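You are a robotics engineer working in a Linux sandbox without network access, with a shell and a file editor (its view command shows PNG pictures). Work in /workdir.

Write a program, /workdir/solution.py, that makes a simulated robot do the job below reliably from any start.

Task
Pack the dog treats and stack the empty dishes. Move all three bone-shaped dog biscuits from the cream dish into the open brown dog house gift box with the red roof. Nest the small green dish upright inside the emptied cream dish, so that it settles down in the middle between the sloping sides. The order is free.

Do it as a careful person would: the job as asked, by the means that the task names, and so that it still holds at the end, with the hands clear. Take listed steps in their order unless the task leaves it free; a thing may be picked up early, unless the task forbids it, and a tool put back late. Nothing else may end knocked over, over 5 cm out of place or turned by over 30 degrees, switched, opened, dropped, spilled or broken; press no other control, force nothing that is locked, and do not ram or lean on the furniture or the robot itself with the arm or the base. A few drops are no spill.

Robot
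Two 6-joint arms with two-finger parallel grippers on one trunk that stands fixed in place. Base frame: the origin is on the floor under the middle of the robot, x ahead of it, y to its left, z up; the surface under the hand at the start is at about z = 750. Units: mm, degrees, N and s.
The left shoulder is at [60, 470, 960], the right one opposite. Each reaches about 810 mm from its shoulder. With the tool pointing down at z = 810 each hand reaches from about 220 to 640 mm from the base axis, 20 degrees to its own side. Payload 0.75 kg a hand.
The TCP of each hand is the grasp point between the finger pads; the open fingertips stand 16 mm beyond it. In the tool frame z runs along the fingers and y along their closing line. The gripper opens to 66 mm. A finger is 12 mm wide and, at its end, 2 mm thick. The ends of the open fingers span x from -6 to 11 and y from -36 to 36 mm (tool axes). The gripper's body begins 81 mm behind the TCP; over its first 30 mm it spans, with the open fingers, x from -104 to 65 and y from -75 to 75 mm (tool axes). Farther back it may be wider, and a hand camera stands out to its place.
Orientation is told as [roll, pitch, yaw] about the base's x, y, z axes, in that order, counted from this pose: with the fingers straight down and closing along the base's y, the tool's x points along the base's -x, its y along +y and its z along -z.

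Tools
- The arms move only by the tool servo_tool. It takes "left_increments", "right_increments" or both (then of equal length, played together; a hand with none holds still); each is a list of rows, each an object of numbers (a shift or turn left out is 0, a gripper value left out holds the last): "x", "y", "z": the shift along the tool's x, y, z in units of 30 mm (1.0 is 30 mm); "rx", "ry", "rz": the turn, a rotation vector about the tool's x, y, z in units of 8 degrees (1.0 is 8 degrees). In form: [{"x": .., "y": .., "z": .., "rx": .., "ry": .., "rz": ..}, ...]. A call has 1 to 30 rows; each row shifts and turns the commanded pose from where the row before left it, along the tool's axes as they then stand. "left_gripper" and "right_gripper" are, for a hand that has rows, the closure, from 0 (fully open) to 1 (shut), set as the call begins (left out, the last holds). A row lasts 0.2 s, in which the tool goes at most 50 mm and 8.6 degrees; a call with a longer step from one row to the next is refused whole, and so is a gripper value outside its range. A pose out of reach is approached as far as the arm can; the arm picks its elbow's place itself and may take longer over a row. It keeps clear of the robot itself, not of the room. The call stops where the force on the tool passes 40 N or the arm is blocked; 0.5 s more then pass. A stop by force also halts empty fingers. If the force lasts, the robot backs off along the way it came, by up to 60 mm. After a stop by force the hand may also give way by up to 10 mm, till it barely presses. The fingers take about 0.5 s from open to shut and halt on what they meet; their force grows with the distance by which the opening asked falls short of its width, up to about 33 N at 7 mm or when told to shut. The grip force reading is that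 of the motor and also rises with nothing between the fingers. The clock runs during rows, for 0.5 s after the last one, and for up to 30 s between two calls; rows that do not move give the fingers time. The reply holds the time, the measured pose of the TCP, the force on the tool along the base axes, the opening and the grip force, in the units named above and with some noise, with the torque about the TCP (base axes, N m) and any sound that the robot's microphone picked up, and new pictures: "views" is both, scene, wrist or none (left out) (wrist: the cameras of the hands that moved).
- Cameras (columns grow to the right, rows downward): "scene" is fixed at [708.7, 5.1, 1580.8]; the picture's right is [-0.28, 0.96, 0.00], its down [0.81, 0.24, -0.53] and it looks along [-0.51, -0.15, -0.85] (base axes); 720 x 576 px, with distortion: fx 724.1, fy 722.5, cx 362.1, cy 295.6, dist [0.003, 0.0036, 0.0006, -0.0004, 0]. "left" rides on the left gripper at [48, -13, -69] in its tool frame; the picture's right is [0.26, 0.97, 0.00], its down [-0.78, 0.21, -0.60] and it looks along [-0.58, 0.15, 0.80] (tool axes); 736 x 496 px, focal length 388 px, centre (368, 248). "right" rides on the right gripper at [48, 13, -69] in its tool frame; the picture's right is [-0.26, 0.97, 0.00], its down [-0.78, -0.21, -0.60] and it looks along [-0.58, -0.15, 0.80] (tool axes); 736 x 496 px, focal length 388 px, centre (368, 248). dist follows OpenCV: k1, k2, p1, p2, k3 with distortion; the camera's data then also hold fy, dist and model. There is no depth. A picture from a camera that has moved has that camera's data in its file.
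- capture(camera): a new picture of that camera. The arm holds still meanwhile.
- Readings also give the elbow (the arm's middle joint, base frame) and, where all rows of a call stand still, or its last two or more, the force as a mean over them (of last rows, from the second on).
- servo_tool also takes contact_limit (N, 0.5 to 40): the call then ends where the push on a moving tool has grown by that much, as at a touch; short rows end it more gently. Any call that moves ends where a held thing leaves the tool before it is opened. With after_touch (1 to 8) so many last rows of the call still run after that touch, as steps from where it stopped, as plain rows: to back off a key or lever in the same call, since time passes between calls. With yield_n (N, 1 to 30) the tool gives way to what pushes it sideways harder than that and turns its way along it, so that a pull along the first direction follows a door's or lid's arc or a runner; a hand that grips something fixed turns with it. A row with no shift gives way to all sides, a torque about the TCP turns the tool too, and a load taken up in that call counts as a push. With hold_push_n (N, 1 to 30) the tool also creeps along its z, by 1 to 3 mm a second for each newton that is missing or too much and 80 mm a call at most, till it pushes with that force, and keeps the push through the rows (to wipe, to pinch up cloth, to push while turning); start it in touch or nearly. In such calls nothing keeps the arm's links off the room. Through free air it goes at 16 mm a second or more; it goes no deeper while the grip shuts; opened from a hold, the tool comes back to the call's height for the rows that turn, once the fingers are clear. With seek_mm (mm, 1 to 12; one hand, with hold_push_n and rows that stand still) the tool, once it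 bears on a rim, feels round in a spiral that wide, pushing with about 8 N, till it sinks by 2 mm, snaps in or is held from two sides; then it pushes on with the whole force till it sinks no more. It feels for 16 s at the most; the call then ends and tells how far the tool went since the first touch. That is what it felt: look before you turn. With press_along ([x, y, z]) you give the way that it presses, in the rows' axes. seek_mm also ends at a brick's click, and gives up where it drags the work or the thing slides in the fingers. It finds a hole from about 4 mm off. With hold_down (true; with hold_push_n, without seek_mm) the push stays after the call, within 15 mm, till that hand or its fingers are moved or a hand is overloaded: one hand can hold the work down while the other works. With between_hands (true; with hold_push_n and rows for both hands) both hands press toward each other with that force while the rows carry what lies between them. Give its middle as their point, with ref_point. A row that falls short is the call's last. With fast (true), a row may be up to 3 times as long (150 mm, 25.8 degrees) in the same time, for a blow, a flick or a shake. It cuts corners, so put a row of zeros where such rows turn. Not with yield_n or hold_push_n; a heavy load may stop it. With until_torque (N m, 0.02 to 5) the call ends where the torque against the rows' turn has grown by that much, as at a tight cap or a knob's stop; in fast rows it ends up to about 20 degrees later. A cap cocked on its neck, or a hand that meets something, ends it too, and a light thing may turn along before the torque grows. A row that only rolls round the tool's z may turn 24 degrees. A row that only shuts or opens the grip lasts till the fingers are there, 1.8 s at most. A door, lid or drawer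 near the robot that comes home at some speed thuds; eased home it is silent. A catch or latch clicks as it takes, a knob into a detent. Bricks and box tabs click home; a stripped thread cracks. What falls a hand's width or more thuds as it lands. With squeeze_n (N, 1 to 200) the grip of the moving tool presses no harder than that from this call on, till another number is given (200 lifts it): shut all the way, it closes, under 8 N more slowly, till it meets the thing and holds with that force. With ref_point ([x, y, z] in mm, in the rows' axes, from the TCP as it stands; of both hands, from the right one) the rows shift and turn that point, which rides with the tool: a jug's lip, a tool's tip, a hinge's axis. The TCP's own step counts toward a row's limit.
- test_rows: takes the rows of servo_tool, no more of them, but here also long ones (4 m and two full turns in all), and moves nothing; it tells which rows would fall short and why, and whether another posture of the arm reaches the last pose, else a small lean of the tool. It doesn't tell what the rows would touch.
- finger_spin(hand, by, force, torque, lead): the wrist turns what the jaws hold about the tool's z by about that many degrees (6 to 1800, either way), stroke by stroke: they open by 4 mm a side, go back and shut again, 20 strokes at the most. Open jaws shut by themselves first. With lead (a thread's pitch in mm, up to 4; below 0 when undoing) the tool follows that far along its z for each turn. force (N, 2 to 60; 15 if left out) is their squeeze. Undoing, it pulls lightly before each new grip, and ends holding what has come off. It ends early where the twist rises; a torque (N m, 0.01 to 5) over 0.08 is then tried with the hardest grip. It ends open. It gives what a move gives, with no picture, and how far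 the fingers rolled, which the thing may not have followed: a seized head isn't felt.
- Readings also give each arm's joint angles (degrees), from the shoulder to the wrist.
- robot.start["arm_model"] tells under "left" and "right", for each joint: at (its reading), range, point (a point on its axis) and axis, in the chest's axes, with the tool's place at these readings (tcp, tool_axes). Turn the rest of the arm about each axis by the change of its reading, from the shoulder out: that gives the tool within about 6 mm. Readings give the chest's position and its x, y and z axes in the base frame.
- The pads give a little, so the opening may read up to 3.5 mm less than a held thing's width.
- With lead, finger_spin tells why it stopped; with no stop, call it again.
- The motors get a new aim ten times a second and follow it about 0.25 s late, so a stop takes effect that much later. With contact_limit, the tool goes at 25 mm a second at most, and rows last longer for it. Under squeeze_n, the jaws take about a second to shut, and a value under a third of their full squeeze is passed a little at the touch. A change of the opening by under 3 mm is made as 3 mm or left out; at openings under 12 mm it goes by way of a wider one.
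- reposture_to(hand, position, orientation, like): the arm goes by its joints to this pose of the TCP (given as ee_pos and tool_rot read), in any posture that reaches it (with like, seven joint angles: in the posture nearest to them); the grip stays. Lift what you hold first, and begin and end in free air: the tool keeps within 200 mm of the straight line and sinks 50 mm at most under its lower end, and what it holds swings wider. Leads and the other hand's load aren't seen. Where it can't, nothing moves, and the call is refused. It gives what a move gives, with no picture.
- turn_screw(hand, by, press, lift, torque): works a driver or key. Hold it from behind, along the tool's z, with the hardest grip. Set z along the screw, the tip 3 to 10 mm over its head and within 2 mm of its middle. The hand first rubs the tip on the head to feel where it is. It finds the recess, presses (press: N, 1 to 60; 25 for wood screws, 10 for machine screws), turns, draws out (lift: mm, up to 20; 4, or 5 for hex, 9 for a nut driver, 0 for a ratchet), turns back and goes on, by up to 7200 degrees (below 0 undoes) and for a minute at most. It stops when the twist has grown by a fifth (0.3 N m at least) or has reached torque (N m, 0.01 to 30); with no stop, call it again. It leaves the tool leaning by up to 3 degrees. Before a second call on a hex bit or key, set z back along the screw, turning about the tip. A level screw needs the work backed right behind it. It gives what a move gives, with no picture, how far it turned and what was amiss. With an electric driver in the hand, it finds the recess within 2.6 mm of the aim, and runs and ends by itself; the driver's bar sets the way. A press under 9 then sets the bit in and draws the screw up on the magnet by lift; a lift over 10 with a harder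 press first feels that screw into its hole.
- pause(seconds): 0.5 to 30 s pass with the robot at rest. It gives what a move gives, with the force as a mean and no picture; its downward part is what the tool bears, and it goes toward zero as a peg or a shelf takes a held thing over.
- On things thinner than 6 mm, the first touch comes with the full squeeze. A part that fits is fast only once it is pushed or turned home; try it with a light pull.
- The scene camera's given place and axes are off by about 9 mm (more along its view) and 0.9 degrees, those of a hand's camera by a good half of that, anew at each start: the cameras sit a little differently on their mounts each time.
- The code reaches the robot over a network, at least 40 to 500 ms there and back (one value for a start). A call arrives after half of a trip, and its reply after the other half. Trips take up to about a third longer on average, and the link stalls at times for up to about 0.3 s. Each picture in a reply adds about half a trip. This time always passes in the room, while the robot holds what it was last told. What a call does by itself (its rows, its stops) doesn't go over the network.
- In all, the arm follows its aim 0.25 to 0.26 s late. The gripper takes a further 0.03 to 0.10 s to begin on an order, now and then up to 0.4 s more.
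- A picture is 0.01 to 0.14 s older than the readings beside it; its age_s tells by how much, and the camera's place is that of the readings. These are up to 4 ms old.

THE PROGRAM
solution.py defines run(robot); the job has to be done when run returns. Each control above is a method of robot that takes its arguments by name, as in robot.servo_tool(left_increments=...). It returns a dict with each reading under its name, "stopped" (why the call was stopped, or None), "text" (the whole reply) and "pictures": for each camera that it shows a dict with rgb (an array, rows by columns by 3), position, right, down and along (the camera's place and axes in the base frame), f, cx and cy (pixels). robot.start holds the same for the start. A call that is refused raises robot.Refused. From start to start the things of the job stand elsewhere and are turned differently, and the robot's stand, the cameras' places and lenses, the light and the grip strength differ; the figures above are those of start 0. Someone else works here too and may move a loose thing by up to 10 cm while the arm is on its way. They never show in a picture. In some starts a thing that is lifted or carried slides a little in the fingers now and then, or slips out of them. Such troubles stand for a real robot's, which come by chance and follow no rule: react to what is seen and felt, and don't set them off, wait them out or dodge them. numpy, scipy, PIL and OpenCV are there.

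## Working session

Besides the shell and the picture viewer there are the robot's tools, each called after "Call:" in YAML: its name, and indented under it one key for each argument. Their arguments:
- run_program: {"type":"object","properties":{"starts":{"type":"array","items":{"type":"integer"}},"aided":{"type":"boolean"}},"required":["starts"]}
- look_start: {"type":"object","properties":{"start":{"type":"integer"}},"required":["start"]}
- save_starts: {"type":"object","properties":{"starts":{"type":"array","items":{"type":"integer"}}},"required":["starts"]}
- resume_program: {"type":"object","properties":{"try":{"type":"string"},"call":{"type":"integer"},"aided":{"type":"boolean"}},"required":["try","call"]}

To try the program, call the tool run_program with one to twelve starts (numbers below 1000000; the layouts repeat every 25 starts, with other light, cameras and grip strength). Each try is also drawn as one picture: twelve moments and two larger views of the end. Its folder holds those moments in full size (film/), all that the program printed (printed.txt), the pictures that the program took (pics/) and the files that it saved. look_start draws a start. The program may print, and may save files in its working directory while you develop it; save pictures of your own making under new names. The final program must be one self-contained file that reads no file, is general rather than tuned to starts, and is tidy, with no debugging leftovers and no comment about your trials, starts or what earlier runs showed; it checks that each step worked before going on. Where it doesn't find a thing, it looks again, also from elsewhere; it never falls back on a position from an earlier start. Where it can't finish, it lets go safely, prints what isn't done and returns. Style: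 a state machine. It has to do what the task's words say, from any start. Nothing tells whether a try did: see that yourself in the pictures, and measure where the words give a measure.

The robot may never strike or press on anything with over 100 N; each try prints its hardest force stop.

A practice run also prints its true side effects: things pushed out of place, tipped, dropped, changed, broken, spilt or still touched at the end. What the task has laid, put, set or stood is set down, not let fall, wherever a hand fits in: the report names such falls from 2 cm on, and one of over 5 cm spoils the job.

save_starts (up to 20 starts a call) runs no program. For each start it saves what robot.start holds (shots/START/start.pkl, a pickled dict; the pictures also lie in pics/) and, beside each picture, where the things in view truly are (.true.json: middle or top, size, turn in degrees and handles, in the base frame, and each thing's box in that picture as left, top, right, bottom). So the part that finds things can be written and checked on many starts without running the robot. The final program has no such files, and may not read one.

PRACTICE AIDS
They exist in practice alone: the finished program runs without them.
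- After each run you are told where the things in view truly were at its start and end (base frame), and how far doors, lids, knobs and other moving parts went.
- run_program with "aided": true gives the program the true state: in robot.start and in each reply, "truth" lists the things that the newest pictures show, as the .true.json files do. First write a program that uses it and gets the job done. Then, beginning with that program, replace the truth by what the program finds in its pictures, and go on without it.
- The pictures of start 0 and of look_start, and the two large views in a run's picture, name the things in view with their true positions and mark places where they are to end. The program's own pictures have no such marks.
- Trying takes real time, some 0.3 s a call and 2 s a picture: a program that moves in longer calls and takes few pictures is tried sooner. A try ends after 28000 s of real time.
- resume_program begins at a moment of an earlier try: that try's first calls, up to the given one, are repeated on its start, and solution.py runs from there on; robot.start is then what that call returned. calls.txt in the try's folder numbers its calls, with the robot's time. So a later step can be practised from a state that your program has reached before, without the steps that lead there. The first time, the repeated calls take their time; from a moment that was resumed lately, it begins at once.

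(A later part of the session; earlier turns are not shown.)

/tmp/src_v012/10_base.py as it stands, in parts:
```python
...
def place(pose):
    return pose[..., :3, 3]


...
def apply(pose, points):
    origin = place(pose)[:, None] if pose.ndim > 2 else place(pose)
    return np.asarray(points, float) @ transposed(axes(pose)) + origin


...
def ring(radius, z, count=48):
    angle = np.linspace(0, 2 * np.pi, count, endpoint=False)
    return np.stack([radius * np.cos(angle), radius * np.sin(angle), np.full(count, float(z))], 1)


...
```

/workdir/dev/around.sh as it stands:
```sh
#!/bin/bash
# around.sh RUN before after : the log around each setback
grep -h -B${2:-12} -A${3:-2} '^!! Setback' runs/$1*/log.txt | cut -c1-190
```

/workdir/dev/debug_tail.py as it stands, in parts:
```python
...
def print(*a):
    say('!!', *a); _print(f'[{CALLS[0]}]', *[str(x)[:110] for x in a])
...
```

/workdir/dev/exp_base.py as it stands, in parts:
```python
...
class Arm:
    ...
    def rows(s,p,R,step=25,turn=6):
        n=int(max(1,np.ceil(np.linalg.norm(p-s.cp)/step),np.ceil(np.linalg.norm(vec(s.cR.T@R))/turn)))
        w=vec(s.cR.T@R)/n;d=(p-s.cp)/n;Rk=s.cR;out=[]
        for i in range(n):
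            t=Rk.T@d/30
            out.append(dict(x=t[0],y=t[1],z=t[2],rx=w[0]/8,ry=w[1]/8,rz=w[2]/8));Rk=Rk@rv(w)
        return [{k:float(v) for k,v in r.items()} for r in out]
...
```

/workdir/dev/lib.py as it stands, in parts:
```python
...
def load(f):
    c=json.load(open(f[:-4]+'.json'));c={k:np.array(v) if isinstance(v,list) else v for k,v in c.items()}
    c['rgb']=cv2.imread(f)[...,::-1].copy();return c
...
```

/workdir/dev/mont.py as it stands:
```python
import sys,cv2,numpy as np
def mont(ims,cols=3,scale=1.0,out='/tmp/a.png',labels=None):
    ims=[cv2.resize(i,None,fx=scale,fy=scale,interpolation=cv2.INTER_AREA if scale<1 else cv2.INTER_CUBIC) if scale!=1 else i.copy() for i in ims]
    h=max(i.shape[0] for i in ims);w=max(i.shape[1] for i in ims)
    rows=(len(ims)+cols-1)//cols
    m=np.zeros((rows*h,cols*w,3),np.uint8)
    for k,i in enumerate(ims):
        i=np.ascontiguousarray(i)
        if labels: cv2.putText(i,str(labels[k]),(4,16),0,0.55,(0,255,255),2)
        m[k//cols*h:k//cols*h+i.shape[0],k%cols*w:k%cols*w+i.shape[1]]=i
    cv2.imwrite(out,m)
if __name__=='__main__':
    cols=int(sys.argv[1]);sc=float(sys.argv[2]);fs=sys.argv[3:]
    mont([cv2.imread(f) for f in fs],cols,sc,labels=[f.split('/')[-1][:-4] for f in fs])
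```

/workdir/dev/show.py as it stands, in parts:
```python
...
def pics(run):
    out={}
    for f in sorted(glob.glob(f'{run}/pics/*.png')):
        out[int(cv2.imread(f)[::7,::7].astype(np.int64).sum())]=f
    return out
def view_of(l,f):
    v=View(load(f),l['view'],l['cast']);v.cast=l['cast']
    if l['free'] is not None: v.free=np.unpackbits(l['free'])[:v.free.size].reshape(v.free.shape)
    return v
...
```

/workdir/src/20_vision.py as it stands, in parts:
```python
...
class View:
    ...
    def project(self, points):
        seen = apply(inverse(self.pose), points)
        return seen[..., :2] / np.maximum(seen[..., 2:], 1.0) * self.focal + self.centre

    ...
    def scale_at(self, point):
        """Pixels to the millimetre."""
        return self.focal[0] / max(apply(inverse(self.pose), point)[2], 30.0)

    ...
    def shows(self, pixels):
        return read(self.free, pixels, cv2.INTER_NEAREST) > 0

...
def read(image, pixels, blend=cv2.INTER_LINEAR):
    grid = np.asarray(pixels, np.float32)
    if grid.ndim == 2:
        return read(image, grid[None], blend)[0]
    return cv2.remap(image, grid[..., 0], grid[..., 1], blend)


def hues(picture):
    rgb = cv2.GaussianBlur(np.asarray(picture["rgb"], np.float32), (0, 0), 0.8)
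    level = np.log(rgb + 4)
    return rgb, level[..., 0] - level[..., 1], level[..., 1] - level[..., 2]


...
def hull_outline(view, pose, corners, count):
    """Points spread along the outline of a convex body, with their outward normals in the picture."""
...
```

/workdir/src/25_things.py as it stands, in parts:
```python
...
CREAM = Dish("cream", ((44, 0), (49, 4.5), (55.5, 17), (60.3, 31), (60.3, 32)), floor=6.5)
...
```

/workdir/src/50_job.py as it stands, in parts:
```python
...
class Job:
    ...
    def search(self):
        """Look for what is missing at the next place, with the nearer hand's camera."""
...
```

```bash
cd /workdir; dev/around.sh 014_start215 16 2; echo ------; dev/around.sh 014_start124 14 2; cat dev/show.py
```

```text
   truth {'bead dish': [(404.0, -111.0, 766.0, -12.0, 3)]}
   truth {'bead dish': [(404.0, -109.0, 784.0, -12.0, 2)]}
[49] t=136 l to [373.8 -80.6 802. ] err [ 0.2  1.7 -5.1] rot 0.9 q [-62.  55.  55.   8.  50.  75.] F [ 2. -6. -8.] op 2.2 32.9
      again x1 GREEN [ 402.6 -108.4  770.9] d [-1.7  1.5  2.3] yaw 0.6 tilt 2.9 sup 0.91 shown 0.49
      load True [ 3.6 28.5 39.3] z [  3.5  20.6 -53.4] depth 17.5
## carry_dish
   truth {'bead dish': [(390.0, -67.0, 785.0, 6.0, 2)]}
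[50] t=138 l to [351.3 -44.5 798.1] err [ 1.4 -3.4  0.9] rot 0.4 q [-65.  49.  67.  18.  48.  49.] F [ 10. -18.  -8.] op 2.2 32.8
      again x1 GREEN [387.9 -66.6 773.4] d [-3.   1.4  3. ] yaw 18.1 tilt 2.3 sup 0.96 shown 0.49
      load True [ 3.6 27.7 38.3] z [  3.5  21.1 -53.2] depth 18.5
## centre_dish
   truth {'bead dish': [(349.0, 48.0, 806.0, 51.0, 2)]}
[51] t=144 l to [311.4  37.7 816.1] err [-0.1 -3.   4. ] rot 1.0 q [-69.  39.  81.  27.  62.  -4.] F [  6. -16.  -7.] op 2.2 32.4
      again x1 GREEN [351.9  48.2 793. ] d [-0.6 -0.4  1. ] yaw 63.5 tilt 1.0 sup 0.94 shown 0.50
      load True [ 3.8 29.4 41. ] z [  3.3  20.4 -53.4] depth 16.1
      AGAIN FAILED x7 CREAM [351.1  50.9 751.1] d [ 1.8 -0.1  1.1] yaw -0.1 tilt 0.1 sup 0.67 shown 0.15
!! Setback: the cream dish is no longer where it was
## recover
## put_down
------
   truth {'dog biscu': [(550.0, -64.0, 764.0, -125.0, 0), (560.0, -58.0, 755.0, -146.0, 0), (323.0, -47.0, 761.0, -89.0, 0)]}
[28] t=88 r to [544.7 -88.6 901.1] err [ 0.1  2.3 -0.8] rot 0.4 q [36. 43. 58.  7. 57. 73.] F [21. 16. -3.] op 43.5 0.2
      again x1 BOX [546.8 -51.3 750.1] d [-1.6 -1.6  0.8] yaw 48.8 tilt 0.4 sup 0.99 shown 0.74
## reach_biscuit
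   truth {'dog biscu': [(323.0, -47.0, 761.0, -89.0, 0)]}
[29] t=92 r to [ 247.   -35.3 1019.6] err [-1.9 -0.5  1.5] rot 0.3 q [67. 23. 66. -0. 92. 67.] F [ 8. 15.  1.] op 43.5 0.0
      found CREAM [303.2 -48.7 757.8]  yaw 1.3 tilt 0.6 sup 1.00 shown 1.00
      watch BOX [554.6 -70.5 750. ] 49 was [546.8 -51.3 750.1]
      found BISCUIT [328.9 -56.4 760.8]  yaw 89.4 tilt 0.0 sup 1.00 shown 1.00
   plan cost 8 at [330.4 -56.  775.4] lean 9 opening 49 standoffs [45]
   truth {'dog biscu': [(300.0, -40.0, 761.0, -89.0, 0)]}
[30] t=97 r to [323.1 -55.9 819.8] err [ 1.2 -0.4 -0.3] rot 0.4 q [ 61.  35.  87. -10.  55.  67.] F [1. 4. 6.] op 49.4 0.1
      again x1 CREAM [303.3 -45.2 751.3] d [-2.2  3.9  1.3] yaw -0.0 tilt 0.1 sup 1.00 shown 0.36
      found BISCUIT [315.9 -48.1 760.5]  yaw 90.0 tilt 0.0 sup 1.00 shown 1.00
!! Setback: the biscuit is no longer where it was
## recover
## survey
--
   plan cost 44 at [318.7 -75.9 787.4] lean 22 opening 12 standoffs [45]
[66] t=198 r to [326.  -91.  829.1] err [ 0.5 -0.1  2.5] rot 0.7 q [46. 28. 99. 27. 49.  4.] F [ 2. -1.  6.] op 10.8 0.0
      again x5 GREEN [296.8 -36.9 751.7] d [ 1.3  0.8 -4.8] yaw -0.0 tilt 1.1 sup 0.86 shown 0.51
[67] t=200 r to [326.2 -91.2 824.1] err [0.2 0.2 1.5] rot 0.4 q [ 46.  28. 100.  28.  47.   2.] F [4. 3. 6.] op 10.8 0.1
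      again x1 GREEN [296.4 -36.3 750.5] d [-0.4  0.6 -1.2] yaw 0.0 tilt 1.6 sup 0.88 shown 0.49
## take_dish
   truth {'bead dish': [(296.0, -28.0, 775.0, 83.0, 7)]}
[68] t=201 r to [320.9 -79.3 790.7] err [-0.7 -1.7  0.9] rot 0.4 q [ 48.  32. 100.  31.  43.  -1.] F [ -9. -10.   5.] op 10.8 0.0
   truth {'bead dish': [(293.0, -21.0, 784.0, 83.0, 33)]}
[69] t=203 r to [319.2 -75.3 780.6] err [0.5 0.4 0.1] rot 0.4 q [48. 34. 99. 32. 41. -2.] F [-6. -8.  6.] op 10.8 0.0
   truth {'bead dish': [(295.0, -24.0, 772.0, 85.0, 0)]}
[71] t=207 r to [319.1 -73.4 804.8] err [ 0.2 -0.2 -2. ] rot 0.1 q [48. 32. 99. 31. 43. -0.] F [-2. -2. -9.] op 0.0 25.7
      again x4 GREEN [293.8 -29.7 756.3] d [ -2.7   4.8 -16.6] yaw 0.2 tilt 1.6 sup 0.91 shown 0.41
      load True [ 4.7 28.2 62.6] z [ -1.   21.3 -53.2] depth -3.8
!! Setback: the green dish has slid too far in the fingers
## recover
## survey
--
[76] t=226 r to [324.4 -85.8 831.4] err [ 1.3 -0.9  2.9] rot 0.4 q [47. 29. 98. 27. 49.  4.] F [1. 0. 6.] op 11.9 0.0
      again x1 GREEN [293.9 -29.3 755.7] d [-0.3  3.5 -2.8] yaw 1.4 tilt 1.7 sup 0.86 shown 0.49
[77] t=228 r to [323.6 -84.6 827.2] err [1.  1.6 0.2] rot 0.5 q [ 47.  29. 100.  30.  46.   1.] F [0. 0. 5.] op 11.9 0.1
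      again x1 GREEN [293.6 -28.6 754.8] d [-0.3  0.7 -1. ] yaw 1.4 tilt 2.3 sup 0.87 shown 0.50
## take_dish
   truth {'bead dish': [(292.0, -20.0, 776.0, 86.0, 11)]}
[78] t=229 r to [318.2 -72.1 794.3] err [ 1.5 -1.4  1.6] rot 0.4 q [48. 33. 99. 32. 43. -1.] F [ -9. -11.   5.] op 11.9 0.0
   truth {'bead dish': [(292.0, -16.0, 785.0, 78.0, 37)]}
[79] t=231 r to [316.5 -68.  784.2] err [ 0.3 -0.6  0.3] rot 0.4 q [49. 35. 98. 33. 41. -1.] F [ -8. -12.   4.] op 11.9 0.1
   truth {'bead dish': [(292.0, -15.0, 777.0, 83.0, 14)]}
   truth {'bead dish': [(292.0, -17.0, 780.0, 85.0, 7)]}
[81] t=234 r to [318.3 -66.  804.6] err [-1.  -1.4 -3.2] rot 0.7 q [49. 33. 98. 32. 43. -0.] F [  2.   2. -10.] op 0.0 26.0
      again x1 GREEN [290.3 -20.9 765. ] d [-4.2  7.2 -6.8] yaw 2.0 tilt 7.3 sup 0.96 shown 0.39
      load True [ 4.8 34.6 54.8] z [ -1.7  16.1 -55. ] depth 1.5
!! Setback: the green dish has slid too far in the fingers
## recover
## survey
"""python3 -m dev.show RUN cols scale call[s|w] ... : pictures with the best logged fits"""
from dev.lib import *
import os
SH=dict(BOX=BOX,CREAM=CREAM,GREEN=GREEN,BISCUIT=BISCUIT)
def pics(run):
    out={}
    for f in sorted(glob.glob(f'{run}/pics/*.png')):
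        out[int(cv2.imread(f)[::7,::7].astype(np.int64).sum())]=f
    return out
def view_of(l,f):
    v=View(load(f),l['view'],l['cast']);v.cast=l['cast']
    if l['free'] is not None: v.free=np.unpackbits(l['free'])[:v.free.size].reshape(v.free.shape)
    return v
if __name__=='__main__':
    run=glob.glob(f'runs/{sys.argv[1]}*')[0];L=[l for l in pickle.load(open(run+'/log.pkl','rb')) if l['kind']=='fit'];P=pics(run);ims=[];labs=[]
    for a in sys.argv[4:]:
        sc=a.endswith('s');n=int(a.rstrip('s'));ls=[l for l in L if l['call']==n and l['scene']==sc]
        if not ls: print('none',a);continue
        f=P[ls[0]['key']];im=cv2.imread(f)
        for name in SH:
            k=sorted([l for l in ls if l['name']==name],key=lambda l:-l['support'])[:3 if name=='BISCUIT' else 1]
            for l in k: overlay(im,view_of(l,f),SH[name],l['pose'],(0,255,0) if l['support']>.6 else (255,0,255))
        ims.append(im);labs.append(f'{a} {os.path.basename(f)}')
    mont(ims,int(sys.argv[2]),float(sys.argv[3]),labels=labs)
```

```bash
cd /workdir; sed -n '/## take_dish/,$p' runs/014_start124/log.txt | cut -c1-170 | head -120; python3 -m dev.show 014_start213 2 0.8 55 71 86 101
```

```text
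## take_dish
[53] t=164 r to [ 333.8 -271.1  793.3] err [1.6 2.6 1.7] rot 0.5 q [ 48.  23. 119. -29.  49.  40.] F [2. 5. 6.] op 25.7 0.1
[54] t=165 r to [ 335.9 -274.6  783.1] err [0.5 0.3 1.5] rot 0.3 q [ 48.  24. 120. -30.  47.  40.] F [2. 4. 5.] op 25.7 0.1
   truth {'bead dish': [(353.0, -311.0, 765.0, 88.0, 2)]}
   truth {'bead dish': [(350.0, -313.0, 789.0, 87.0, 2)]}
[56] t=169 r to [ 336.5 -275.   802.5] err [-2.2 -2.1  0.6] rot 0.5 q [ 48.  20. 120. -28.  51.  38.] F [  1.   1. -10.] op 2.7 33.2
      again x3 GREEN [ 351.3 -317.2  774.8] d [-1.  -0.5 -0.1] yaw -0.3 tilt 1.9 sup 0.85 shown 0.64
      load True [  5.2 -29.6  42.4] z [  0.7 -20.  -53.7] depth 14.6
## carry_dish
   truth {'bead dish': [(324.0, -164.0, 789.0, 88.0, 2)]}
[57] t=173 r to [ 310.  -124.4  803.2] err [-0.5 -3.7 -1.6] rot 1.0 q [ 62.  36.  91. -20.  68.  42.] F [-4. -7.  4.] op 2.7 33.0
      again x1 GREEN [ 326.2 -168.3  773.4] d [-1.1 -0.6 -0. ] yaw 0.2 tilt 1.4 sup 0.87 shown 0.64
      load True [  5.2 -29.6  42.3] z [  0.6 -20.  -53.7] depth 14.7
## centre_dish
   truth {'bead dish': [(307.0, -44.0, 804.0, 88.0, 2)]}
[58] t=178 r to [291.3  -6.4 820.3] err [ 0.8 -2.  -3.9] rot 0.7 q [ 69.  53.  54. -16.  88.  42.] F [ -9. -25.   1.] op 2.7 32.8
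      again x1 GREEN [309.2 -48.8 787.3] d [-0.6 -1.1 -0.3] yaw 0.1 tilt 0.9 sup 0.90 shown 0.64
      load True [  5.  -30.2  42.8] z [  0.9 -19.7 -53.8] depth 14.2
      again x4 CREAM [303.  -40.5 747.1] d [-4.7  5.4 -2.9] yaw -0.6 tilt 0.3 sup 1.00 shown 0.22
   truth {'bead dish': [(300.0, -37.0, 807.0, 85.0, 2)]}
[59] t=180 r to [287.4   1.3 820.7] err [ 1.2 -0.8 -1.6] rot 0.4 q [ 69.  56.  48. -14.  92.  44.] F [ -9. -28.   0.] op 2.7 33.4
      again x1 GREEN [302.8 -41.1 789.2] d [-0.4 -1.5 -0.6] yaw -3.7 tilt 0.5 sup 0.92 shown 0.64
      load True [  5.1 -30.5  43.2] z [  0.9 -19.5 -53.9] depth 13.8
      again x1 CREAM [302.3 -40.3 747.9] d [ 1.  -0.5 -2.1] yaw -0.0 tilt 0.1 sup 0.97 shown 0.24
## set_dish
   truth {'bead dish': [(299.0, -35.0, 782.0, 84.0, 2)]}
[60] t=182 r to [286.8   1.8 795.2] err [ 0.2 -0.2 -0.8] rot 0.3 q [ 70.  58.  49. -14.  89.  45.] F [-1. -5.  4.] op 2.7 33.5
   truth {'bead dish': [(299.0, -33.0, 772.0, 84.0, 2)]}
[61] t=183 r to [286.8   1.8 785.2] err [ 0.2  1.5 -0.6] rot 0.3 q [ 70.  59.  49. -14.  87.  46.] F [ 4. 10.  4.] op 2.7 33.0
   truth {'bead dish': [(297.0, -31.0, 773.0, 83.0, 2)], 'treat dis': [(300.0, -36.0, 767.0, -92.0, 2)]}
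   truth {'bead dish': [(297.0, -31.0, 772.0, 83.0, 0)], 'treat dis': [(300.0, -35.0, 766.0, -92.0, 0)]}
[63] t=188 r to [280.7  17.1 827. ] err [-0.2  0.2 -0.2] rot 0.3 q [ 71.  59.  41. -14.  96.  44.] F [-10. -29.  -1.] op 10.8 0.0
## check_dishes
[64] t=191 r to [ 267.9   -7.8 1030.1] err [-0.  -0.9 -8.6] rot 1.1 q [59. 22. 69. 18. 79. 31.] F [11. 21.  5.] op 10.8 0.0
      found CREAM [298.2 -44.6 751.6]  yaw -0.8 tilt 0.6 sup 1.00 shown 1.00
      watch BOX [550.4 -77.3 750. ] 49 was [547.  -50.9 750.5]
      found GREEN [297.2 -39.7 753.7]  yaw -0.9 tilt 0.4 sup 1.00 shown 1.00
## reach_dish
[65] t=194 r to [283.6  -3.9 965.4] err [ 2.5 -0.4  5.2] rot 0.7 q [58. 23. 78. 18. 66. 35.] F [1. 3. 6.] op 10.8 0.0
      found GREEN [296.1 -37.9 753.3]  yaw -0.8 tilt 0.4 sup 1.00 shown 1.00
   plan cost 44 at [318.7 -75.9 787.4] lean 22 opening 12 standoffs [45]
[66] t=198 r to [326.  -91.  829.1] err [ 0.5 -0.1  2.5] rot 0.7 q [46. 28. 99. 27. 49.  4.] F [ 2. -1.  6.] op 10.8 0.0
      again x5 GREEN [296.8 -36.9 751.7] d [ 1.3  0.8 -4.8] yaw -0.0 tilt 1.1 sup 0.86 shown 0.51
[67] t=200 r to [326.2 -91.2 824.1] err [0.2 0.2 1.5] rot 0.4 q [ 46.  28. 100.  28.  47.   2.] F [4. 3. 6.] op 10.8 0.1
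      again x1 GREEN [296.4 -36.3 750.5] d [-0.4  0.6 -1.2] yaw 0.0 tilt 1.6 sup 0.88 shown 0.49
## take_dish
   truth {'bead dish': [(296.0, -28.0, 775.0, 83.0, 7)]}
[68] t=201 r to [320.9 -79.3 790.7] err [-0.7 -1.7  0.9] rot 0.4 q [ 48.  32. 100.  31.  43.  -1.] F [ -9. -10.   5.] op 10.8 0.0
   truth {'bead dish': [(293.0, -21.0, 784.0, 83.0, 33)]}
[69] t=203 r to [319.2 -75.3 780.6] err [0.5 0.4 0.1] rot 0.4 q [48. 34. 99. 32. 41. -2.] F [-6. -8.  6.] op 10.8 0.0
   truth {'bead dish': [(295.0, -24.0, 772.0, 85.0, 0)]}
[71] t=207 r to [319.1 -73.4 804.8] err [ 0.2 -0.2 -2. ] rot 0.1 q [48. 32. 99. 31. 43. -0.] F [-2. -2. -9.] op 0.0 25.7
      again x4 GREEN [293.8 -29.7 756.3] d [ -2.7   4.8 -16.6] yaw 0.2 tilt 1.6 sup 0.91 shown 0.41
      load True [ 4.7 28.2 62.6] z [ -1.   21.3 -53.2] depth -3.8
!! Setback: the green dish has slid too far in the fingers
## recover
## survey
[72] t=212 r to [ 340. -450. 1060.] err [-3.5  3.3  2.8] rot 1.7 q [  4. -16. 107.   1.  88.   4.] F [13.  3.  5.] op 0.0 25.7
## check_dishes
[74] t=218 r to [ 236.6  -11.9 1022.3] err [-3.2  1.1 -3.9] rot 0.7 q [62. 18. 77. 18. 74. 33.] F [ -7. -16.  -5.] op 0.0 25.4
      found CREAM [300.4 -46.  751.7]  yaw 4.2 tilt 2.6 sup 0.96 shown 1.00
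      found GREEN [294.9 -34.5 758.9]  yaw -0.3 tilt 1.1 sup 1.00 shown 1.00
## reach_dish
[75] t=221 r to [252.5   3.  960.6] err [-1.   1.5 -1.5] rot 0.4 q [61. 24. 79. 19. 66. 29.] F [1. 4. 6.] op 0.0 25.3
      found GREEN [294.2 -32.7 758.5]  yaw 1.4 tilt 0.3 sup 1.00 shown 1.00
   plan cost 37 at [317.2 -70.8 789.6] lean 22 opening 12 standoffs [45]
[76] t=226 r to [324.4 -85.8 831.4] err [ 1.3 -0.9  2.9] rot 0.4 q [47. 29. 98. 27. 49.  4.] F [1. 0. 6.] op 11.9 0.0
      again x1 GREEN [293.9 -29.3 755.7] d [-0.3  3.5 -2.8] yaw 1.4 tilt 1.7 sup 0.86 shown 0.49
[77] t=228 r to [323.6 -84.6 827.2] err [1.  1.6 0.2] rot 0.5 q [ 47.  29. 100.  30.  46.   1.] F [0. 0. 5.] op 11.9 0.1
      again x1 GREEN [293.6 -28.6 754.8] d [-0.3  0.7 -1. ] yaw 1.4 tilt 2.3 sup 0.87 shown 0.50
## take_dish
   truth {'bead dish': [(292.0, -20.0, 776.0, 86.0, 11)]}
[78] t=229 r to [318.2 -72.1 794.3] err [ 1.5 -1.4  1.6] rot 0.4 q [48. 33. 99. 32. 43. -1.] F [ -9. -11.   5.] op 11.9 0.0
   truth {'bead dish': [(292.0, -16.0, 785.0, 78.0, 37)]}
[79] t=231 r to [316.5 -68.  784.2] err [ 0.3 -0.6  0.3] rot 0.4 q [49. 35. 98. 33. 41. -1.] F [ -8. -12.   4.] op 11.9 0.1
   truth {'bead dish': [(292.0, -15.0, 777.0, 83.0, 14)]}
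   truth {'bead dish': [(292.0, -17.0, 780.0, 85.0, 7)]}
[81] t=234 r to [318.3 -66.  804.6] err [-1.  -1.4 -3.2] rot 0.7 q [49. 33. 98. 32. 43. -0.] F [  2.   2. -10.] op 0.0 26.0
      again x1 GREEN [290.3 -20.9 765. ] d [-4.2  7.2 -6.8] yaw 2.0 tilt 7.3 sup 0.96 shown 0.39
      load True [ 4.8 34.6 54.8] z [ -1.7  16.1 -55. ] depth 1.5
!! Setback: the green dish has slid too far in the fingers
## recover
## survey
   truth {'bead dish': [(294.0, -28.0, 772.0, 82.0, 0)]}
[82] t=240 r to [ 340. -450. 1060.] err [-1.4  2.8  2.4] rot 1.8 q [  4. -15. 107.   1.  88.   3.] F [12.  3.  5.] op 0.0 26.0
## check_dishes
[84] t=246 r to [ 237.5  -14.  1022.3] err [-3.7  1.6 -1.9] rot 0.7 q [62. 17. 78. 18. 74. 32.] F [ -8. -16.  -6.] op 0.0 25.9
      found CREAM [300.4 -45.8 751.7]  yaw 4.9 tilt 2.6 sup 0.97 shown 1.00
      found GREEN [293.6 -38.4 759.3]  yaw 1.0 tilt 0.9 sup 1.00 shown 1.00
## reach_dish
[85] t=249 r to [253.8  -3.8 959.2] err [-0.4  4.9  3.7] rot 0.6 q [61. 23. 80. 20. 65. 28.] F [1. 3. 6.] op 0.0 26.3
      found GREEN [293.2 -36.6 758.8]  yaw 0.7 tilt 0.5 sup 1.00 shown 1.00
   plan cost 38 at [316.1 -74.6 790. ] lean 22 opening 12 standoffs [45]
[86] t=254 r to [323.3 -89.5 831.9] err [3.  1.9 2.5] rot 1.1 q [47. 28. 99. 27. 48.  4.] F [2. 1. 5.] op 11.9 0.0
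      again x7 GREEN [294.1 -34.7 756.9] d [ 0.9  1.8 -1.9] yaw 0.7 tilt 2.3 sup 0.84 shown 0.49
[87] t=255 r to [321.6 -88.6 830.3] err [ 1.5 -1.  -3.7] rot 0.5 q [ 47.  28. 101.  26.  45.   3.] F [10. 10. -5.] op 11.9 0.1
      again x7 GREEN [294.1 -35.2 757.8] d [ 0.  -0.5  0.9] yaw 0.7 tilt 0.8 sup 0.83 shown 0.46
## take_dish
[88] t=257 r to [318.8 -76.5 799.5] err [ 0.5 -1.1  0.3] rot 0.3 q [48. 33. 98. 28. 45.  3.] F [ -9. -11.   4.] op 11.9 0.1
[89] t=258 r to [317.1 -72.9 789.3] err [ 0.  -0.6 -0.2] rot 0.3 q [49. 35. 97. 28. 44.  4.] F [ -8. -12.   5.] op 11.9 0.0
   truth {'bead dish': [(297.0, -28.0, 773.0, 80.0, 3)]}
   truth {'bead dish': [(294.0, -30.0, 783.0, 80.0, 3)]}
[91] t=261 r to [317.6 -71.1 805.7] err [-2.1 -2.2 -5.1] rot 1.0 q [49. 33. 97. 27. 46.  5.] F [-0. -3. -9.] op 1.9 33.0
      again x1 GREEN [293.  -34.9 767.9] d [ 0.9  1.1 -1. ] yaw 1.0 tilt 3.1 sup 0.93 shown 0.40
      load True [ 2.7 29.9 46.4] z [ -0.2  17.6 -54.5] depth 9.2
## carry_dish
## centre_dish
   truth {'bead dish': [(300.0, -40.0, 807.0, 80.0, 1)]}
[92] t=264 r to [320.6 -83.4 826. ] err [0.6 1.4 0. ] rot 0.5 q [49. 30. 97. 22. 48.  9.] F [ 7.  9. -7.] op 1.9 33.3
      again x1 GREEN [300.  -45.  791.2] d [ 0.9  0.9 -0.9] yaw 1.1 tilt 0.4 sup 0.90 shown 0.40
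      load True [ 2.8 29.7 46.3] z [ -0.2  17.9 -54.4] depth 9.5
      again x1 CREAM [300.4 -41.3 751.4] d [0.9 4.9 1.4] yaw 0.2 tilt 0.1 sup 0.95 shown 0.19
## set_dish
   truth {'bead dish': [(300.0, -35.0, 780.0, 80.0, 1)]}
[93] t=266 r to [322.  -77.6 799.7] err [-1.2 -0.3 -0.3] rot 0.3 q [49. 33. 97. 23. 46.  8.] F [-10. -11.   4.] op 1.9 33.3
   truth {'bead dish': [(300.0, -34.0, 772.0, 80.0, 1)]}
[94] t=267 r to [322.  -77.6 789.7] err [-0.3  0.9  1.7] rot 0.3 q [49. 34. 96. 24. 45.  7.] F [ -9. -12.   6.] op 1.9 32.8
   truth {'bead dish': [(300.0, -34.0, 772.0, 80.0, 0)]}
[96] t=271 r to [327.9 -89.5 834.1] err [ 0.4 -1.3  0.7] rot 0.2 q [48. 29. 97. 22. 50.  8.] F [ 8. 11. -6.] op 10.0 0.1
## check_dishes
```

View /tmp/a.png

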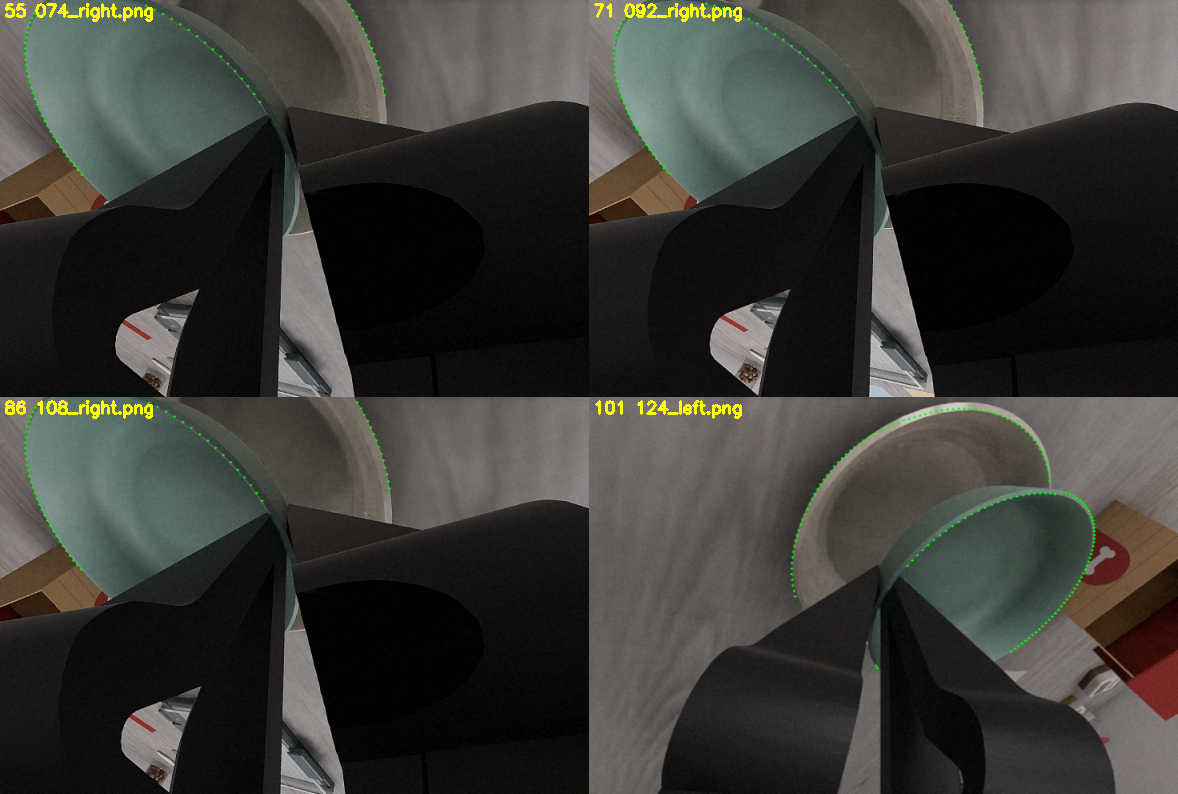

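```bash
cd /workdir; python3 -m dev.show 014_start124 2 0.85 66 67 77 87; cp /tmp/a.png /tmp/b.png; python3 -m dev.show 014_start215 1 1 51; grep -c '## set_dish' runs/01[234]*/log.txt | grep -v ':1$'
```

```text
runs/012_start102/log.txt:2
runs/012_start105/log.txt:4
runs/012_start116/log.txt:2
runs/012_start117/log.txt:0
runs/013_start102/log.txt:2
runs/013_start108/log.txt:2
runs/014_start102/log.txt:2
runs/014_start124/log.txt:2
runs/014_start210/log.txt:2
runs/014_start215/log.txt:3
```

View /tmp/b.png

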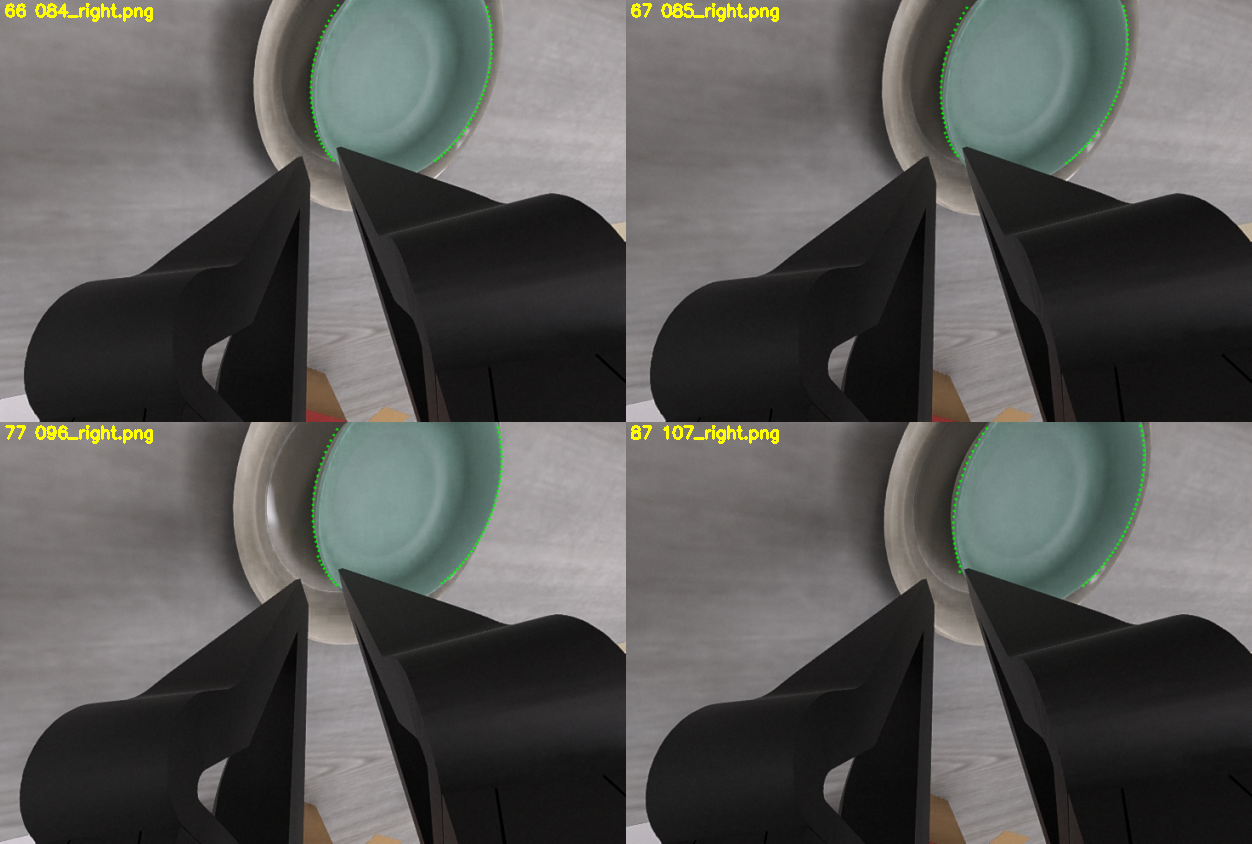

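View /tmp/a.png

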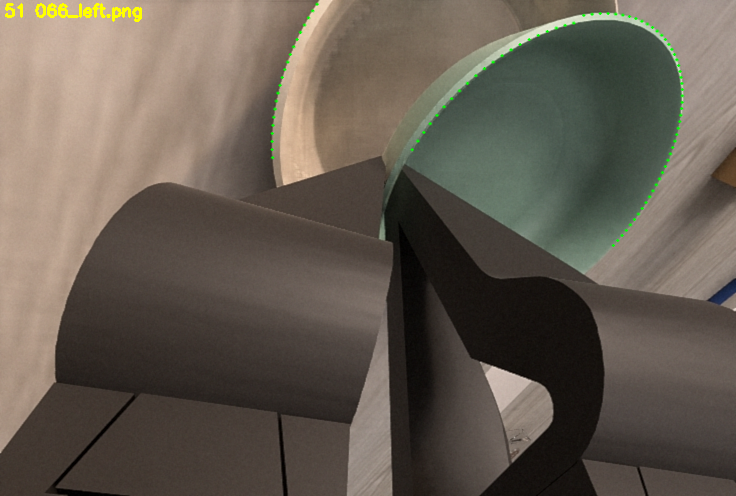

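```bash
cd /workdir; cat > dev/t_set.py <<'E'
import re,glob,sys,ast,numpy as np
for run in sorted(sum([glob.glob(f'runs/{a}*') for a in sys.argv[1:]],[])):
    try: L=open(run+'/log.txt').read().split('\n')
    except: continue
    g=c=None;row=None;rows=[];Fs=[]
    for l in L:
        if l.startswith('   truth'):
            d=ast.literal_eval(l[9:])
            if 'bead dish' in d: g=np.array(d['bead dish'][0][:2])
            if 'treat dis' in d: c=np.array(d['treat dis'][0][:2])
        if l.startswith('## set_dish'): row=[g-c];Fs=[lastF];rows.append((row,Fs))
        elif l.startswith('##'): row=None
        elif l.startswith('[') :
            m=re.search(r'F \[(.*?)\]',l);lastF=[int(float(x)) for x in m.group(1).split()]
            if row is not None: row.append(g-c);Fs.append(lastF)
    for row,Fs in rows: print(run[5:], ' '.join(f'({a[0]:2.0f},{a[1]:2.0f})' for a in row), f'{np.hypot(*row[-1]):.1f}', ' '.join(str(f).replace(' ','') for f in Fs[:3]))
E
python3 -m dev.t_set 013 014
```

```text
013_start102 ( 4, 0) ( 3, 1) ( 5, 2) ( 7, 1) 7.1 [-9,-26,2] [-8,-24,5] [5,19,12]
013_start102 ( 1, 2) (-1, 1) (-1, 1) (-1, 1) 1.4 [-6,25,1] [-1,3,5] [-2,8,6]
013_start105 (-3, 3) (-2,-3) (-1,-1) (-1,-2) 2.2 [-7,-24,1] [-2,-3,4] [-2,-5,6]
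013_start107 (-2,-4) (-1, 1) (-2, 0) (-2, 0) 2.0 [-4,-16,4] [-4,-12,4] [1,8,8]
013_start108 (-2,-1) ( 1,-2) ( 3, 1) ( 4, 2) 4.5 [10,24,-6] [2,4,4] [-6,-13,8]
013_start108 ( 0, 2) ( 0,-1) ( 2, 1) ( 3, 1) 3.2 [8,25,-6] [2,5,6] [-6,-18,9]
013_start116 (-2,-1) ( 0,-1) (-1, 0) (-1, 0) 1.0 [8,21,-6] [0,2,4] [3,12,11]
013_start117 ( 0,-1) ( 0,-1) ( 0, 0) ( 1,-1) 1.4 [-1,-8,-6] [1,6,5] [-6,-14,8]
013_start120 ( 2, 0) ( 1,-1) ( 2, 1) ( 2, 1) 2.2 [-7,-21,2] [1,2,5] [3,12,11]
013_start121 ( 0, 2) ( 1, 2) ( 1, 1) ( 0, 0) 0.0 [-11,12,2] [1,-1,6] [0,4,10]
013_start123 ( 0,-2) (-1,-1) ( 1, 0) ( 1, 0) 1.0 [-4,-14,3] [2,4,5] [2,6,8]
013_start124 ( 0,-3) ( 0,-3) ( 0,-3) ( 0,-3) 3.0 [11,12,-6] [1,0,5] [-1,-3,7]
013_start128 (-1,-3) ( 0, 0) ( 2,-1) ( 1,-1) 1.4 [-9,-19,1] [-6,-12,4] [-1,-2,6]
013_start134 (-1,-3) ( 0,-1) ( 1, 0) ( 1, 0) 1.0 [-14,-20,1] [-2,-2,5] [0,-2,7]
014_start102 ( 5, 0) ( 4, 0) ( 3, 1) ( 3, 1) 3.2 [-9,-26,2] [2,5,4] [-5,-12,10]
014_start102 (-1, 0) ( 0, 2) (-1, 2) (-1, 2) 2.2 [-6,-19,1] [1,6,6] [2,5,7]
014_start124 (-1, 0) (-2, 2) (-2, 4) (-3, 4) 5.0 [-9,-28,0] [-1,-5,4] [4,10,4]
014_start124 ( 0,-5) ( 0, 0) ( 0, 1) ( 0, 1) 1.0 [7,9,-7] [-10,-11,4] [-9,-12,6]
014_start200 (-5,-1) ( 0,-3) ( 2,-1) ( 2,-1) 2.2 [-9,-12,3] [-9,-11,4] [2,-1,10]
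014_start201 ( 1, 0) ( 3,-1) ( 2, 0) ( 2, 0) 2.0 [-10,-18,3] [1,6,5] [-2,-5,9]
014_start203 (-3, 0) (-4, 0) (-3, 1) (-4, 1) 4.1 [-9,-21,1] [2,4,5] [-9,-19,5]
014_start206 (-1, 0) ( 2, 0) ( 3, 0) ( 4,-1) 4.1 [-8,-21,1] [0,0,4] [2,6,9]
014_start210 ( 1, 6) ( 0, 2) ( 2, 2) ( 2, 3) 3.6 [-7,-24,2] [0,2,4] [1,11,10]
014_start210 ( 2,-1) ( 2,-1) ( 3, 1) ( 3, 2) 3.6 [-7,-20,1] [0,-1,7] [-7,-16,13]
014_start212 ( 0,-3) ( 0,-4) ( 0,-2) ( 1,-2) 2.2 [-10,-10,2] [1,1,5] [-8,-12,8]
014_start213 ( 1, 1) ( 0, 0) ( 0, 0) (-1, 0) 1.0 [-9,21,1] [2,-4,5] [2,-6,6]
014_start215 (-1, 0) ( 0,-2) ( 4,-5) ( 5,-6) 7.8 [5,-17,-6] [-5,13,5] [-2,6,7]
014_start215 ( 3, 3) ( 4, 3) ( 4, 3) ( 4, 3) 5.0 [7,22,-7] [2,4,6] [-5,-16,10]
014_start215 ( 1,-4) ( 1,-1) ( 2, 2) ( 2, 2) 2.8 [-8,-26,2] [-8,-24,3] [2,7,9]
014_start219 (-4, 1) ( 0,-3) ( 2,-4) ( 1,-5) 5.1 [9,-16,-5] [-9,15,2] [-3,3,5]
014_start222 ( 2,-4) ( 0,-1) (-1, 0) (-2, 0) 2.0 [7,-20,-7] [2,-4,5] [-5,16,7]
```

```bash
cd /workdir; cat dev/t_cream.py; cat > /tmp/x.py <<'E'
from dev.show import *
run=glob.glob('runs/014_start215*')[0];L=[l for l in pickle.load(open(run+'/log.pkl','rb')) if l['kind']=='fit'];P=pics(run)
for l in L:
    if l['name']=='CREAM' and not l['scene'] and l['call']>=51 and l['spread'][0]==6:
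        v=view_of(l,P[l['key']]);pose=l['pose']
        points, normals = hull_outline(v, pose, CREAM.corners, 140)
        around = v.project(apply(pose, points)) + 5 * v.scale_at(place(pose)) * normals
        wall = v.project(apply(pose, ring(CREAM.radius - 4.5, CREAM.height - 1.5, 140)))
        w, a = (read(v.colours['cream'], each)[v.shows(each)] for each in (wall, around))
        rgb,r,y=hues(load(P[l['key']]));h=r+y-sum(v.cast)
        hw,ha=(read(h.astype(np.float32), each)[v.shows(each)] for each in (wall, around))
        print(l['call'],place(pose).round(1),round(l['support'],2),round(l['shown'],2),len(w),len(a),np.median(w),np.median(a),np.median(hw),np.median(ha),v.cast)
E
cp /tmp/x.py dev/x.py; python3 -m dev.x
```

```text
"""all logged cream searches again: found / missed / false"""
from dev.show import *
from dev.sets import truth_by_call
res={0:[],1:[],2:[]}
for run in sorted(sum((glob.glob(f'runs/{p}*') for p in sys.argv[1:]),[])):
    L=[l for l in pickle.load(open(run+'/log.pkl','rb')) if l['kind']=='fit' and l['name']=='CREAM'];P=pics(run);T=truth_by_call(run)
    for key in dict.fromkeys(l['key'] for l in L):
        ls=[l for l in L if l['key']==key];l=ls[0]
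        cs=[c for c in T if c<=l['call']+1 and 'treat dis' in T[c]]
        if not cs: continue
        t=upright(*T[max(cs)]['treat dis'][0][:2]);v=view_of(l,P[key])
        old=max([x['support'] for x in ls if apart(x['pose'],t)<30],default=0)
        if l['spread'][0]==6:
            p=find_again(v,CREAM,l['guess'],l['spread'],ring(10,0,6));f=[] if p is None else [fit(v,CREAM,p,l['spread'],2)];k=2
        else: f=find(v,CREAM,WORK_MIDDLE if l['scene'] else place(l['guess']),WORK_RADIUS if l['scene'] else 140,l['spread']);k=int(l['scene'])
        good=[x for x in f if apart(x.pose,t)<30];bad=[x for x in f if apart(x.pose,t)>=30]
        res[k].append((old,good[0].support if good else 0))
        if bad or (not good and old>.7): print(run[5:],l['call'],k,'old',round(old,2),'new',[round(x.support,2) for x in good],'false',[(place(x.pose)[:2].round().tolist(),round(x.support,2)) for x in bad],os.path.basename(P[key]))
for k,r in res.items():
    r=np.array(r)*100;ok=r[:,0]>70;print(k,len(r),'old',np.percentile(r[ok,0],[0,2,10,50]),'new',np.percentile(r[ok,1],[0,2,10,50]),'gained',((r[:,0]<50)&(r[:,1]>50)).sum())
51 [351.1  50.9 751.1] 0.67 0.15 16 20 1.0 0.94855696 0.15767668 0.10370728 (0.0942697525024414, 0.07975912094116211)
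51 [358.1  51.1 749.8] 0.14 0.16 18 22 1.0 1.0 0.14672264 0.15176669 (0.0942697525024414, 0.07975912094116211)
51 [353.6  50.7 750.7] 0.65 0.15 17 19 1.0 0.5858105 0.17087246 0.05615537 (0.0942697525024414, 0.07975912094116211)
51 [343.9  64.9 749.5] 0.05 0.13 16 17 0.9881533 0.6355056 0.110711575 0.06261572 (0.0942697525024414, 0.07975912094116211)
51 [339.6  52.  750. ] 0.07 0.14 16 18 0.8048812 0.6037643 0.08463456 0.058489356 (0.0942697525024414, 0.07975912094116211)
51 [342.8  42.  750.2] 0.09 0.16 19 20 0.9515741 0.6610328 0.10370463 0.06593426 (0.0942697525024414, 0.07975912094116211)
51 [352.7  46.2 749.3] 0.35 0.16 18 21 1.0 0.73645544 0.15751162 0.07573922 (0.0942697525024414, 0.07975912094116211)
69 [350.3  49.  754.5] 0.7 0.16 18 22 1.0 0.5286227 0.16084278 0.04872095 (0.0942697525024414, 0.07975912094116211)
69 [358.2  54.  747. ] 0.38 0.16 19 23 1.0 0.9458487 0.15433733 0.10296033 (0.0942697525024414, 0.07975912094116211)
69 [353.2  52.7 749.5] 0.35 0.16 19 22 1.0 0.5521636 0.14943463 0.051781267 (0.0942697525024414, 0.07975912094116211)
69 [341.   58.9 750.8] 0.25 0.14 17 19 0.87039113 0.7558618 0.09315085 0.078262046 (0.0942697525024414, 0.07975912094116211)
69 [341.4  52.6 750.1] 0.11 0.14 18 19 0.8446821 0.7474667 0.08980868 0.07717067 (0.0942697525024414, 0.07975912094116211)
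69 [341.6  46.4 749.5] 0.13 0.16 19 22 0.9782006 0.7584459 0.10727331 0.07859797 (0.0942697525024414, 0.07975912094116211)
69 [352.7  43.1 748.8] 0.31 0.19 22 25 1.0 0.6973568 0.1408833 0.07065639 (0.0942697525024414, 0.07975912094116211)
84 [351.4  40.5 750.8] 0.64 0.2 24 28 1.0 0.7819329 0.20491876 0.08165128 (-0.039307594299316406, -0.01925063133239746)
84 [358.8  40.7 749.9] 0.28 0.21 25 30 1.0 1.0 0.15197754 0.1769337 (-0.039307594299316406, -0.01925063133239746)
84 [353.2  48.4 750.7] 0.13 0.23 27 31 1.0 0.99983615 0.19573185 0.11354278 (-0.039307594299316406, -0.01925063133239746)
84 [346.1  53.8 748.1] 0.1 0.25 32 31 1.0 0.8716662 0.12769379 0.09331661 (-0.039307594299316406, -0.01925063133239746)
84 [341.6  41.1 750.3] 0.2 0.2 24 26 0.86362505 0.8268931 0.09227125 0.0874961 (-0.039307594299316406, -0.01925063133239746)
84 [344.3  26.6 750.2] 0.17 0.18 22 24 1.0 0.8395118 0.12095976 0.08913654 (-0.039307594299316406, -0.01925063133239746)
84 [350.7  39.4 753.8] 0.7 0.19 23 27 1.0 0.7736129 0.20322505 0.080569685 (-0.039307594299316406, -0.01925063133239746)
85 [350.5  38.7 753.2] 0.72 0.2 24 25 1.0 0.8246768 0.1935153 0.08720799 (-0.039307594299316406, -0.01925063133239746)
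85 [361.   41.  752.6] 0.23 0.21 24 29 1.0 1.0 0.1355434 0.18916743 (-0.039307594299316406, -0.01925063133239746)
85 [358.4  47.3 750.1] 0.08 0.24 28 30 1.0 1.0 0.17315838 0.2010509 (-0.039307594299316406, -0.01925063133239746)
85 [350.7  39.3 752. ] 0.63 0.19 23 26 1.0 0.8284261 0.19512677 0.08769539 (-0.039307594299316406, -0.01925063133239746)
85 [342.9  39.6 749.9] 0.06 0.19 24 26 0.85440934 0.8444358 0.091073215 0.08977666 (-0.039307594299316406, -0.01925063133239746)
85 [349.9  37.5 756.2] 0.69 0.19 22 26 1.0 0.8122821 0.19096892 0.085596666 (-0.039307594299316406, -0.01925063133239746)
85 [358.3  38.6 752.1] 0.24 0.2 23 27 1.0 1.0 0.13605148 0.19769116 (-0.039307594299316406, -0.01925063133239746)
97 [349.8  38.2 751.4] 0.77 0.2 24 29 1.0 0.6943282 0.19552673 0.07026266 (-0.039307594299316406, -0.01925063133239746)
97 [359.4  41.5 751.7] 0.17 0.23 30 32 1.0 1.0 0.17132077 0.18646887 (-0.039307594299316406, -0.01925063133239746)
97 [358.6  44.7 750.1] 0.13 0.25 39 33 1.0 1.0 0.17326164 0.19926226 (-0.039307594299316406, -0.01925063133239746)
97 [349.8  38.3 751.5] 0.75 0.2 24 28 1.0 0.7827512 0.1925591 0.081757665 (-0.039307594299316406, -0.01925063133239746)
97 [342.4  35.6 752.1] 0.17 0.19 23 26 0.8706807 0.83170056 0.09318849 0.08812109 (-0.039307594299316406, -0.01925063133239746)
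97 [343.7  32.6 748.4] 0.13 0.19 22 25 0.9585304 0.8203127 0.10530075 0.08664065 (-0.039307594299316406, -0.01925063133239746)
97 [352.8  33.8 749.6] 0.2 0.2 22 27 1.0 0.5297415 0.18779507 0.048866406 (-0.039307594299316406, -0.01925063133239746)
```

```bash
cd /workdir; cat dev/ed.py; cat build.sh; head -20 dev/lib.py; (time python3 -m dev.t_cream 013 014) 2>&1 | tail -20
```

```text
def sub(f,a,b):
    f='/workdir/src/'+[x for x in __import__('os').listdir('/workdir/src') if x.startswith(str(f))][0]
    s=open(f).read(); assert s.count(a)==1,(f,s.count(a),a); open(f,'w').write(s.replace(a,b))
#!/bin/sh
cd /workdir
cat src/*.py > solution.py
[ "$1" = dev ] && cat dev/debug_tail.py >> solution.py
[ -n "$2" ] && cat "$2" >> solution.py
python3 -c "import ast;ast.parse(open('solution.py').read())" && wc -l solution.py
import glob,json,pickle,sys,time
sys.path.insert(0,'/workdir/dev')
from mont import mont
for _f in sorted(glob.glob('/workdir/src/*.py')): exec(compile(open(_f).read(),_f,'exec'))
np.set_printoptions(precision=1,suppress=True,linewidth=200)
def load(f):
    c=json.load(open(f[:-4]+'.json'));c={k:np.array(v) if isinstance(v,list) else v for k,v in c.items()}
    c['rgb']=cv2.imread(f)[...,::-1].copy();return c
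def truth(s):
    T=json.load(open(f'/workdir/shots/{s%25}/pics/000_scene.true.json'))['things'];o={}
    for t in T: o.setdefault(t['name'],[]).append(t)
    r=o['gift box roof'][0];b=o['dog house gift box'][0];c=o['treat dish'][0];g=o['bead dish'][0]
    return dict(box=upright(*r['pivot'][:2],750,b['yaw']),cream=upright(*c['centre'][:2],750,c['yaw']),green=upright(*g['centre'][:2],750,g['yaw']),bis=[upright(*t['centre'][:2],761.2,t['yaw']) for t in o['dog biscuit']])
def draw(im,uv,col=(0,255,0),S=1):
    for p in uv: cv2.circle(im,tuple(np.round((np.clip(p,-5000,5000)*S+(S-1)/2)*8).astype(int).tolist()),7,col,-1,cv2.LINE_AA,3)
def overlay(im,v,shape,pose,col=(0,255,0),S=1):
    uv=v.project(apply(pose,shape.outline(v,pose)[0]));draw(im,uv[v.shows(uv)],col,S)
wrap=lambda a,p=360:(a+p/2)%p-p/2
014_start124 59 1 old 0.79 new [np.float64(0.79)] false [([475.0, 311.0], np.float64(0.55))] 077_scene.png
014_start124 64 1 old 0.92 new [np.float64(0.92)] false [([475.0, 310.0], np.float64(0.55))] 082_scene.png
014_start124 65 1 old 0.92 new [np.float64(0.92)] false [([466.0, 318.0], np.float64(0.56))] 083_scene.png
014_start124 75 1 old 0.95 new [np.float64(0.95)] false [([468.0, 314.0], np.float64(0.57))] 094_scene.png
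014_start124 84 1 old 0.95 new [np.float64(0.95)] false [([468.0, 313.0], np.float64(0.59))] 104_scene.png
014_start124 85 1 old 0.96 new [np.float64(0.96)] false [([466.0, 317.0], np.float64(0.59))] 105_scene.png
014_start124 92 1 old 0.7 new [np.float64(0.7)] false [([466.0, 316.0], np.float64(0.53))] 112_scene.png
014_start124 97 1 old 0.96 new [np.float64(0.96)] false [([466.0, 318.0], np.float64(0.59))] 117_scene.png
014_start213 55 2 old 1.0 new [] false [] 074_right.png
014_start213 71 2 old 1.0 new [] false [] 092_right.png
014_start213 86 1 old 0.51 new [np.float64(0.51)] false [([242.0, 246.0], np.float64(0.51))] 108_scene.png
014_start213 86 2 old 1.0 new [] false [] 108_right.png
014_start213 101 1 old 0.74 new [] false [] 124_scene.png
0 155 old [80.9 83.8 87.4 95. ] new [80.7 82.3 88.3 95.1] gained 0
1 425 old [70.6 71.5 75.9 91.7] new [ 0.  71.5 75.9 91.8] gained 17
2 145 old [70.4 72.2 80.3 97.3] new [ 0.  49.8 76.  94.3] gained 0

real	1m56.131s
user	1m45.173s
sys	0m3.980s
```

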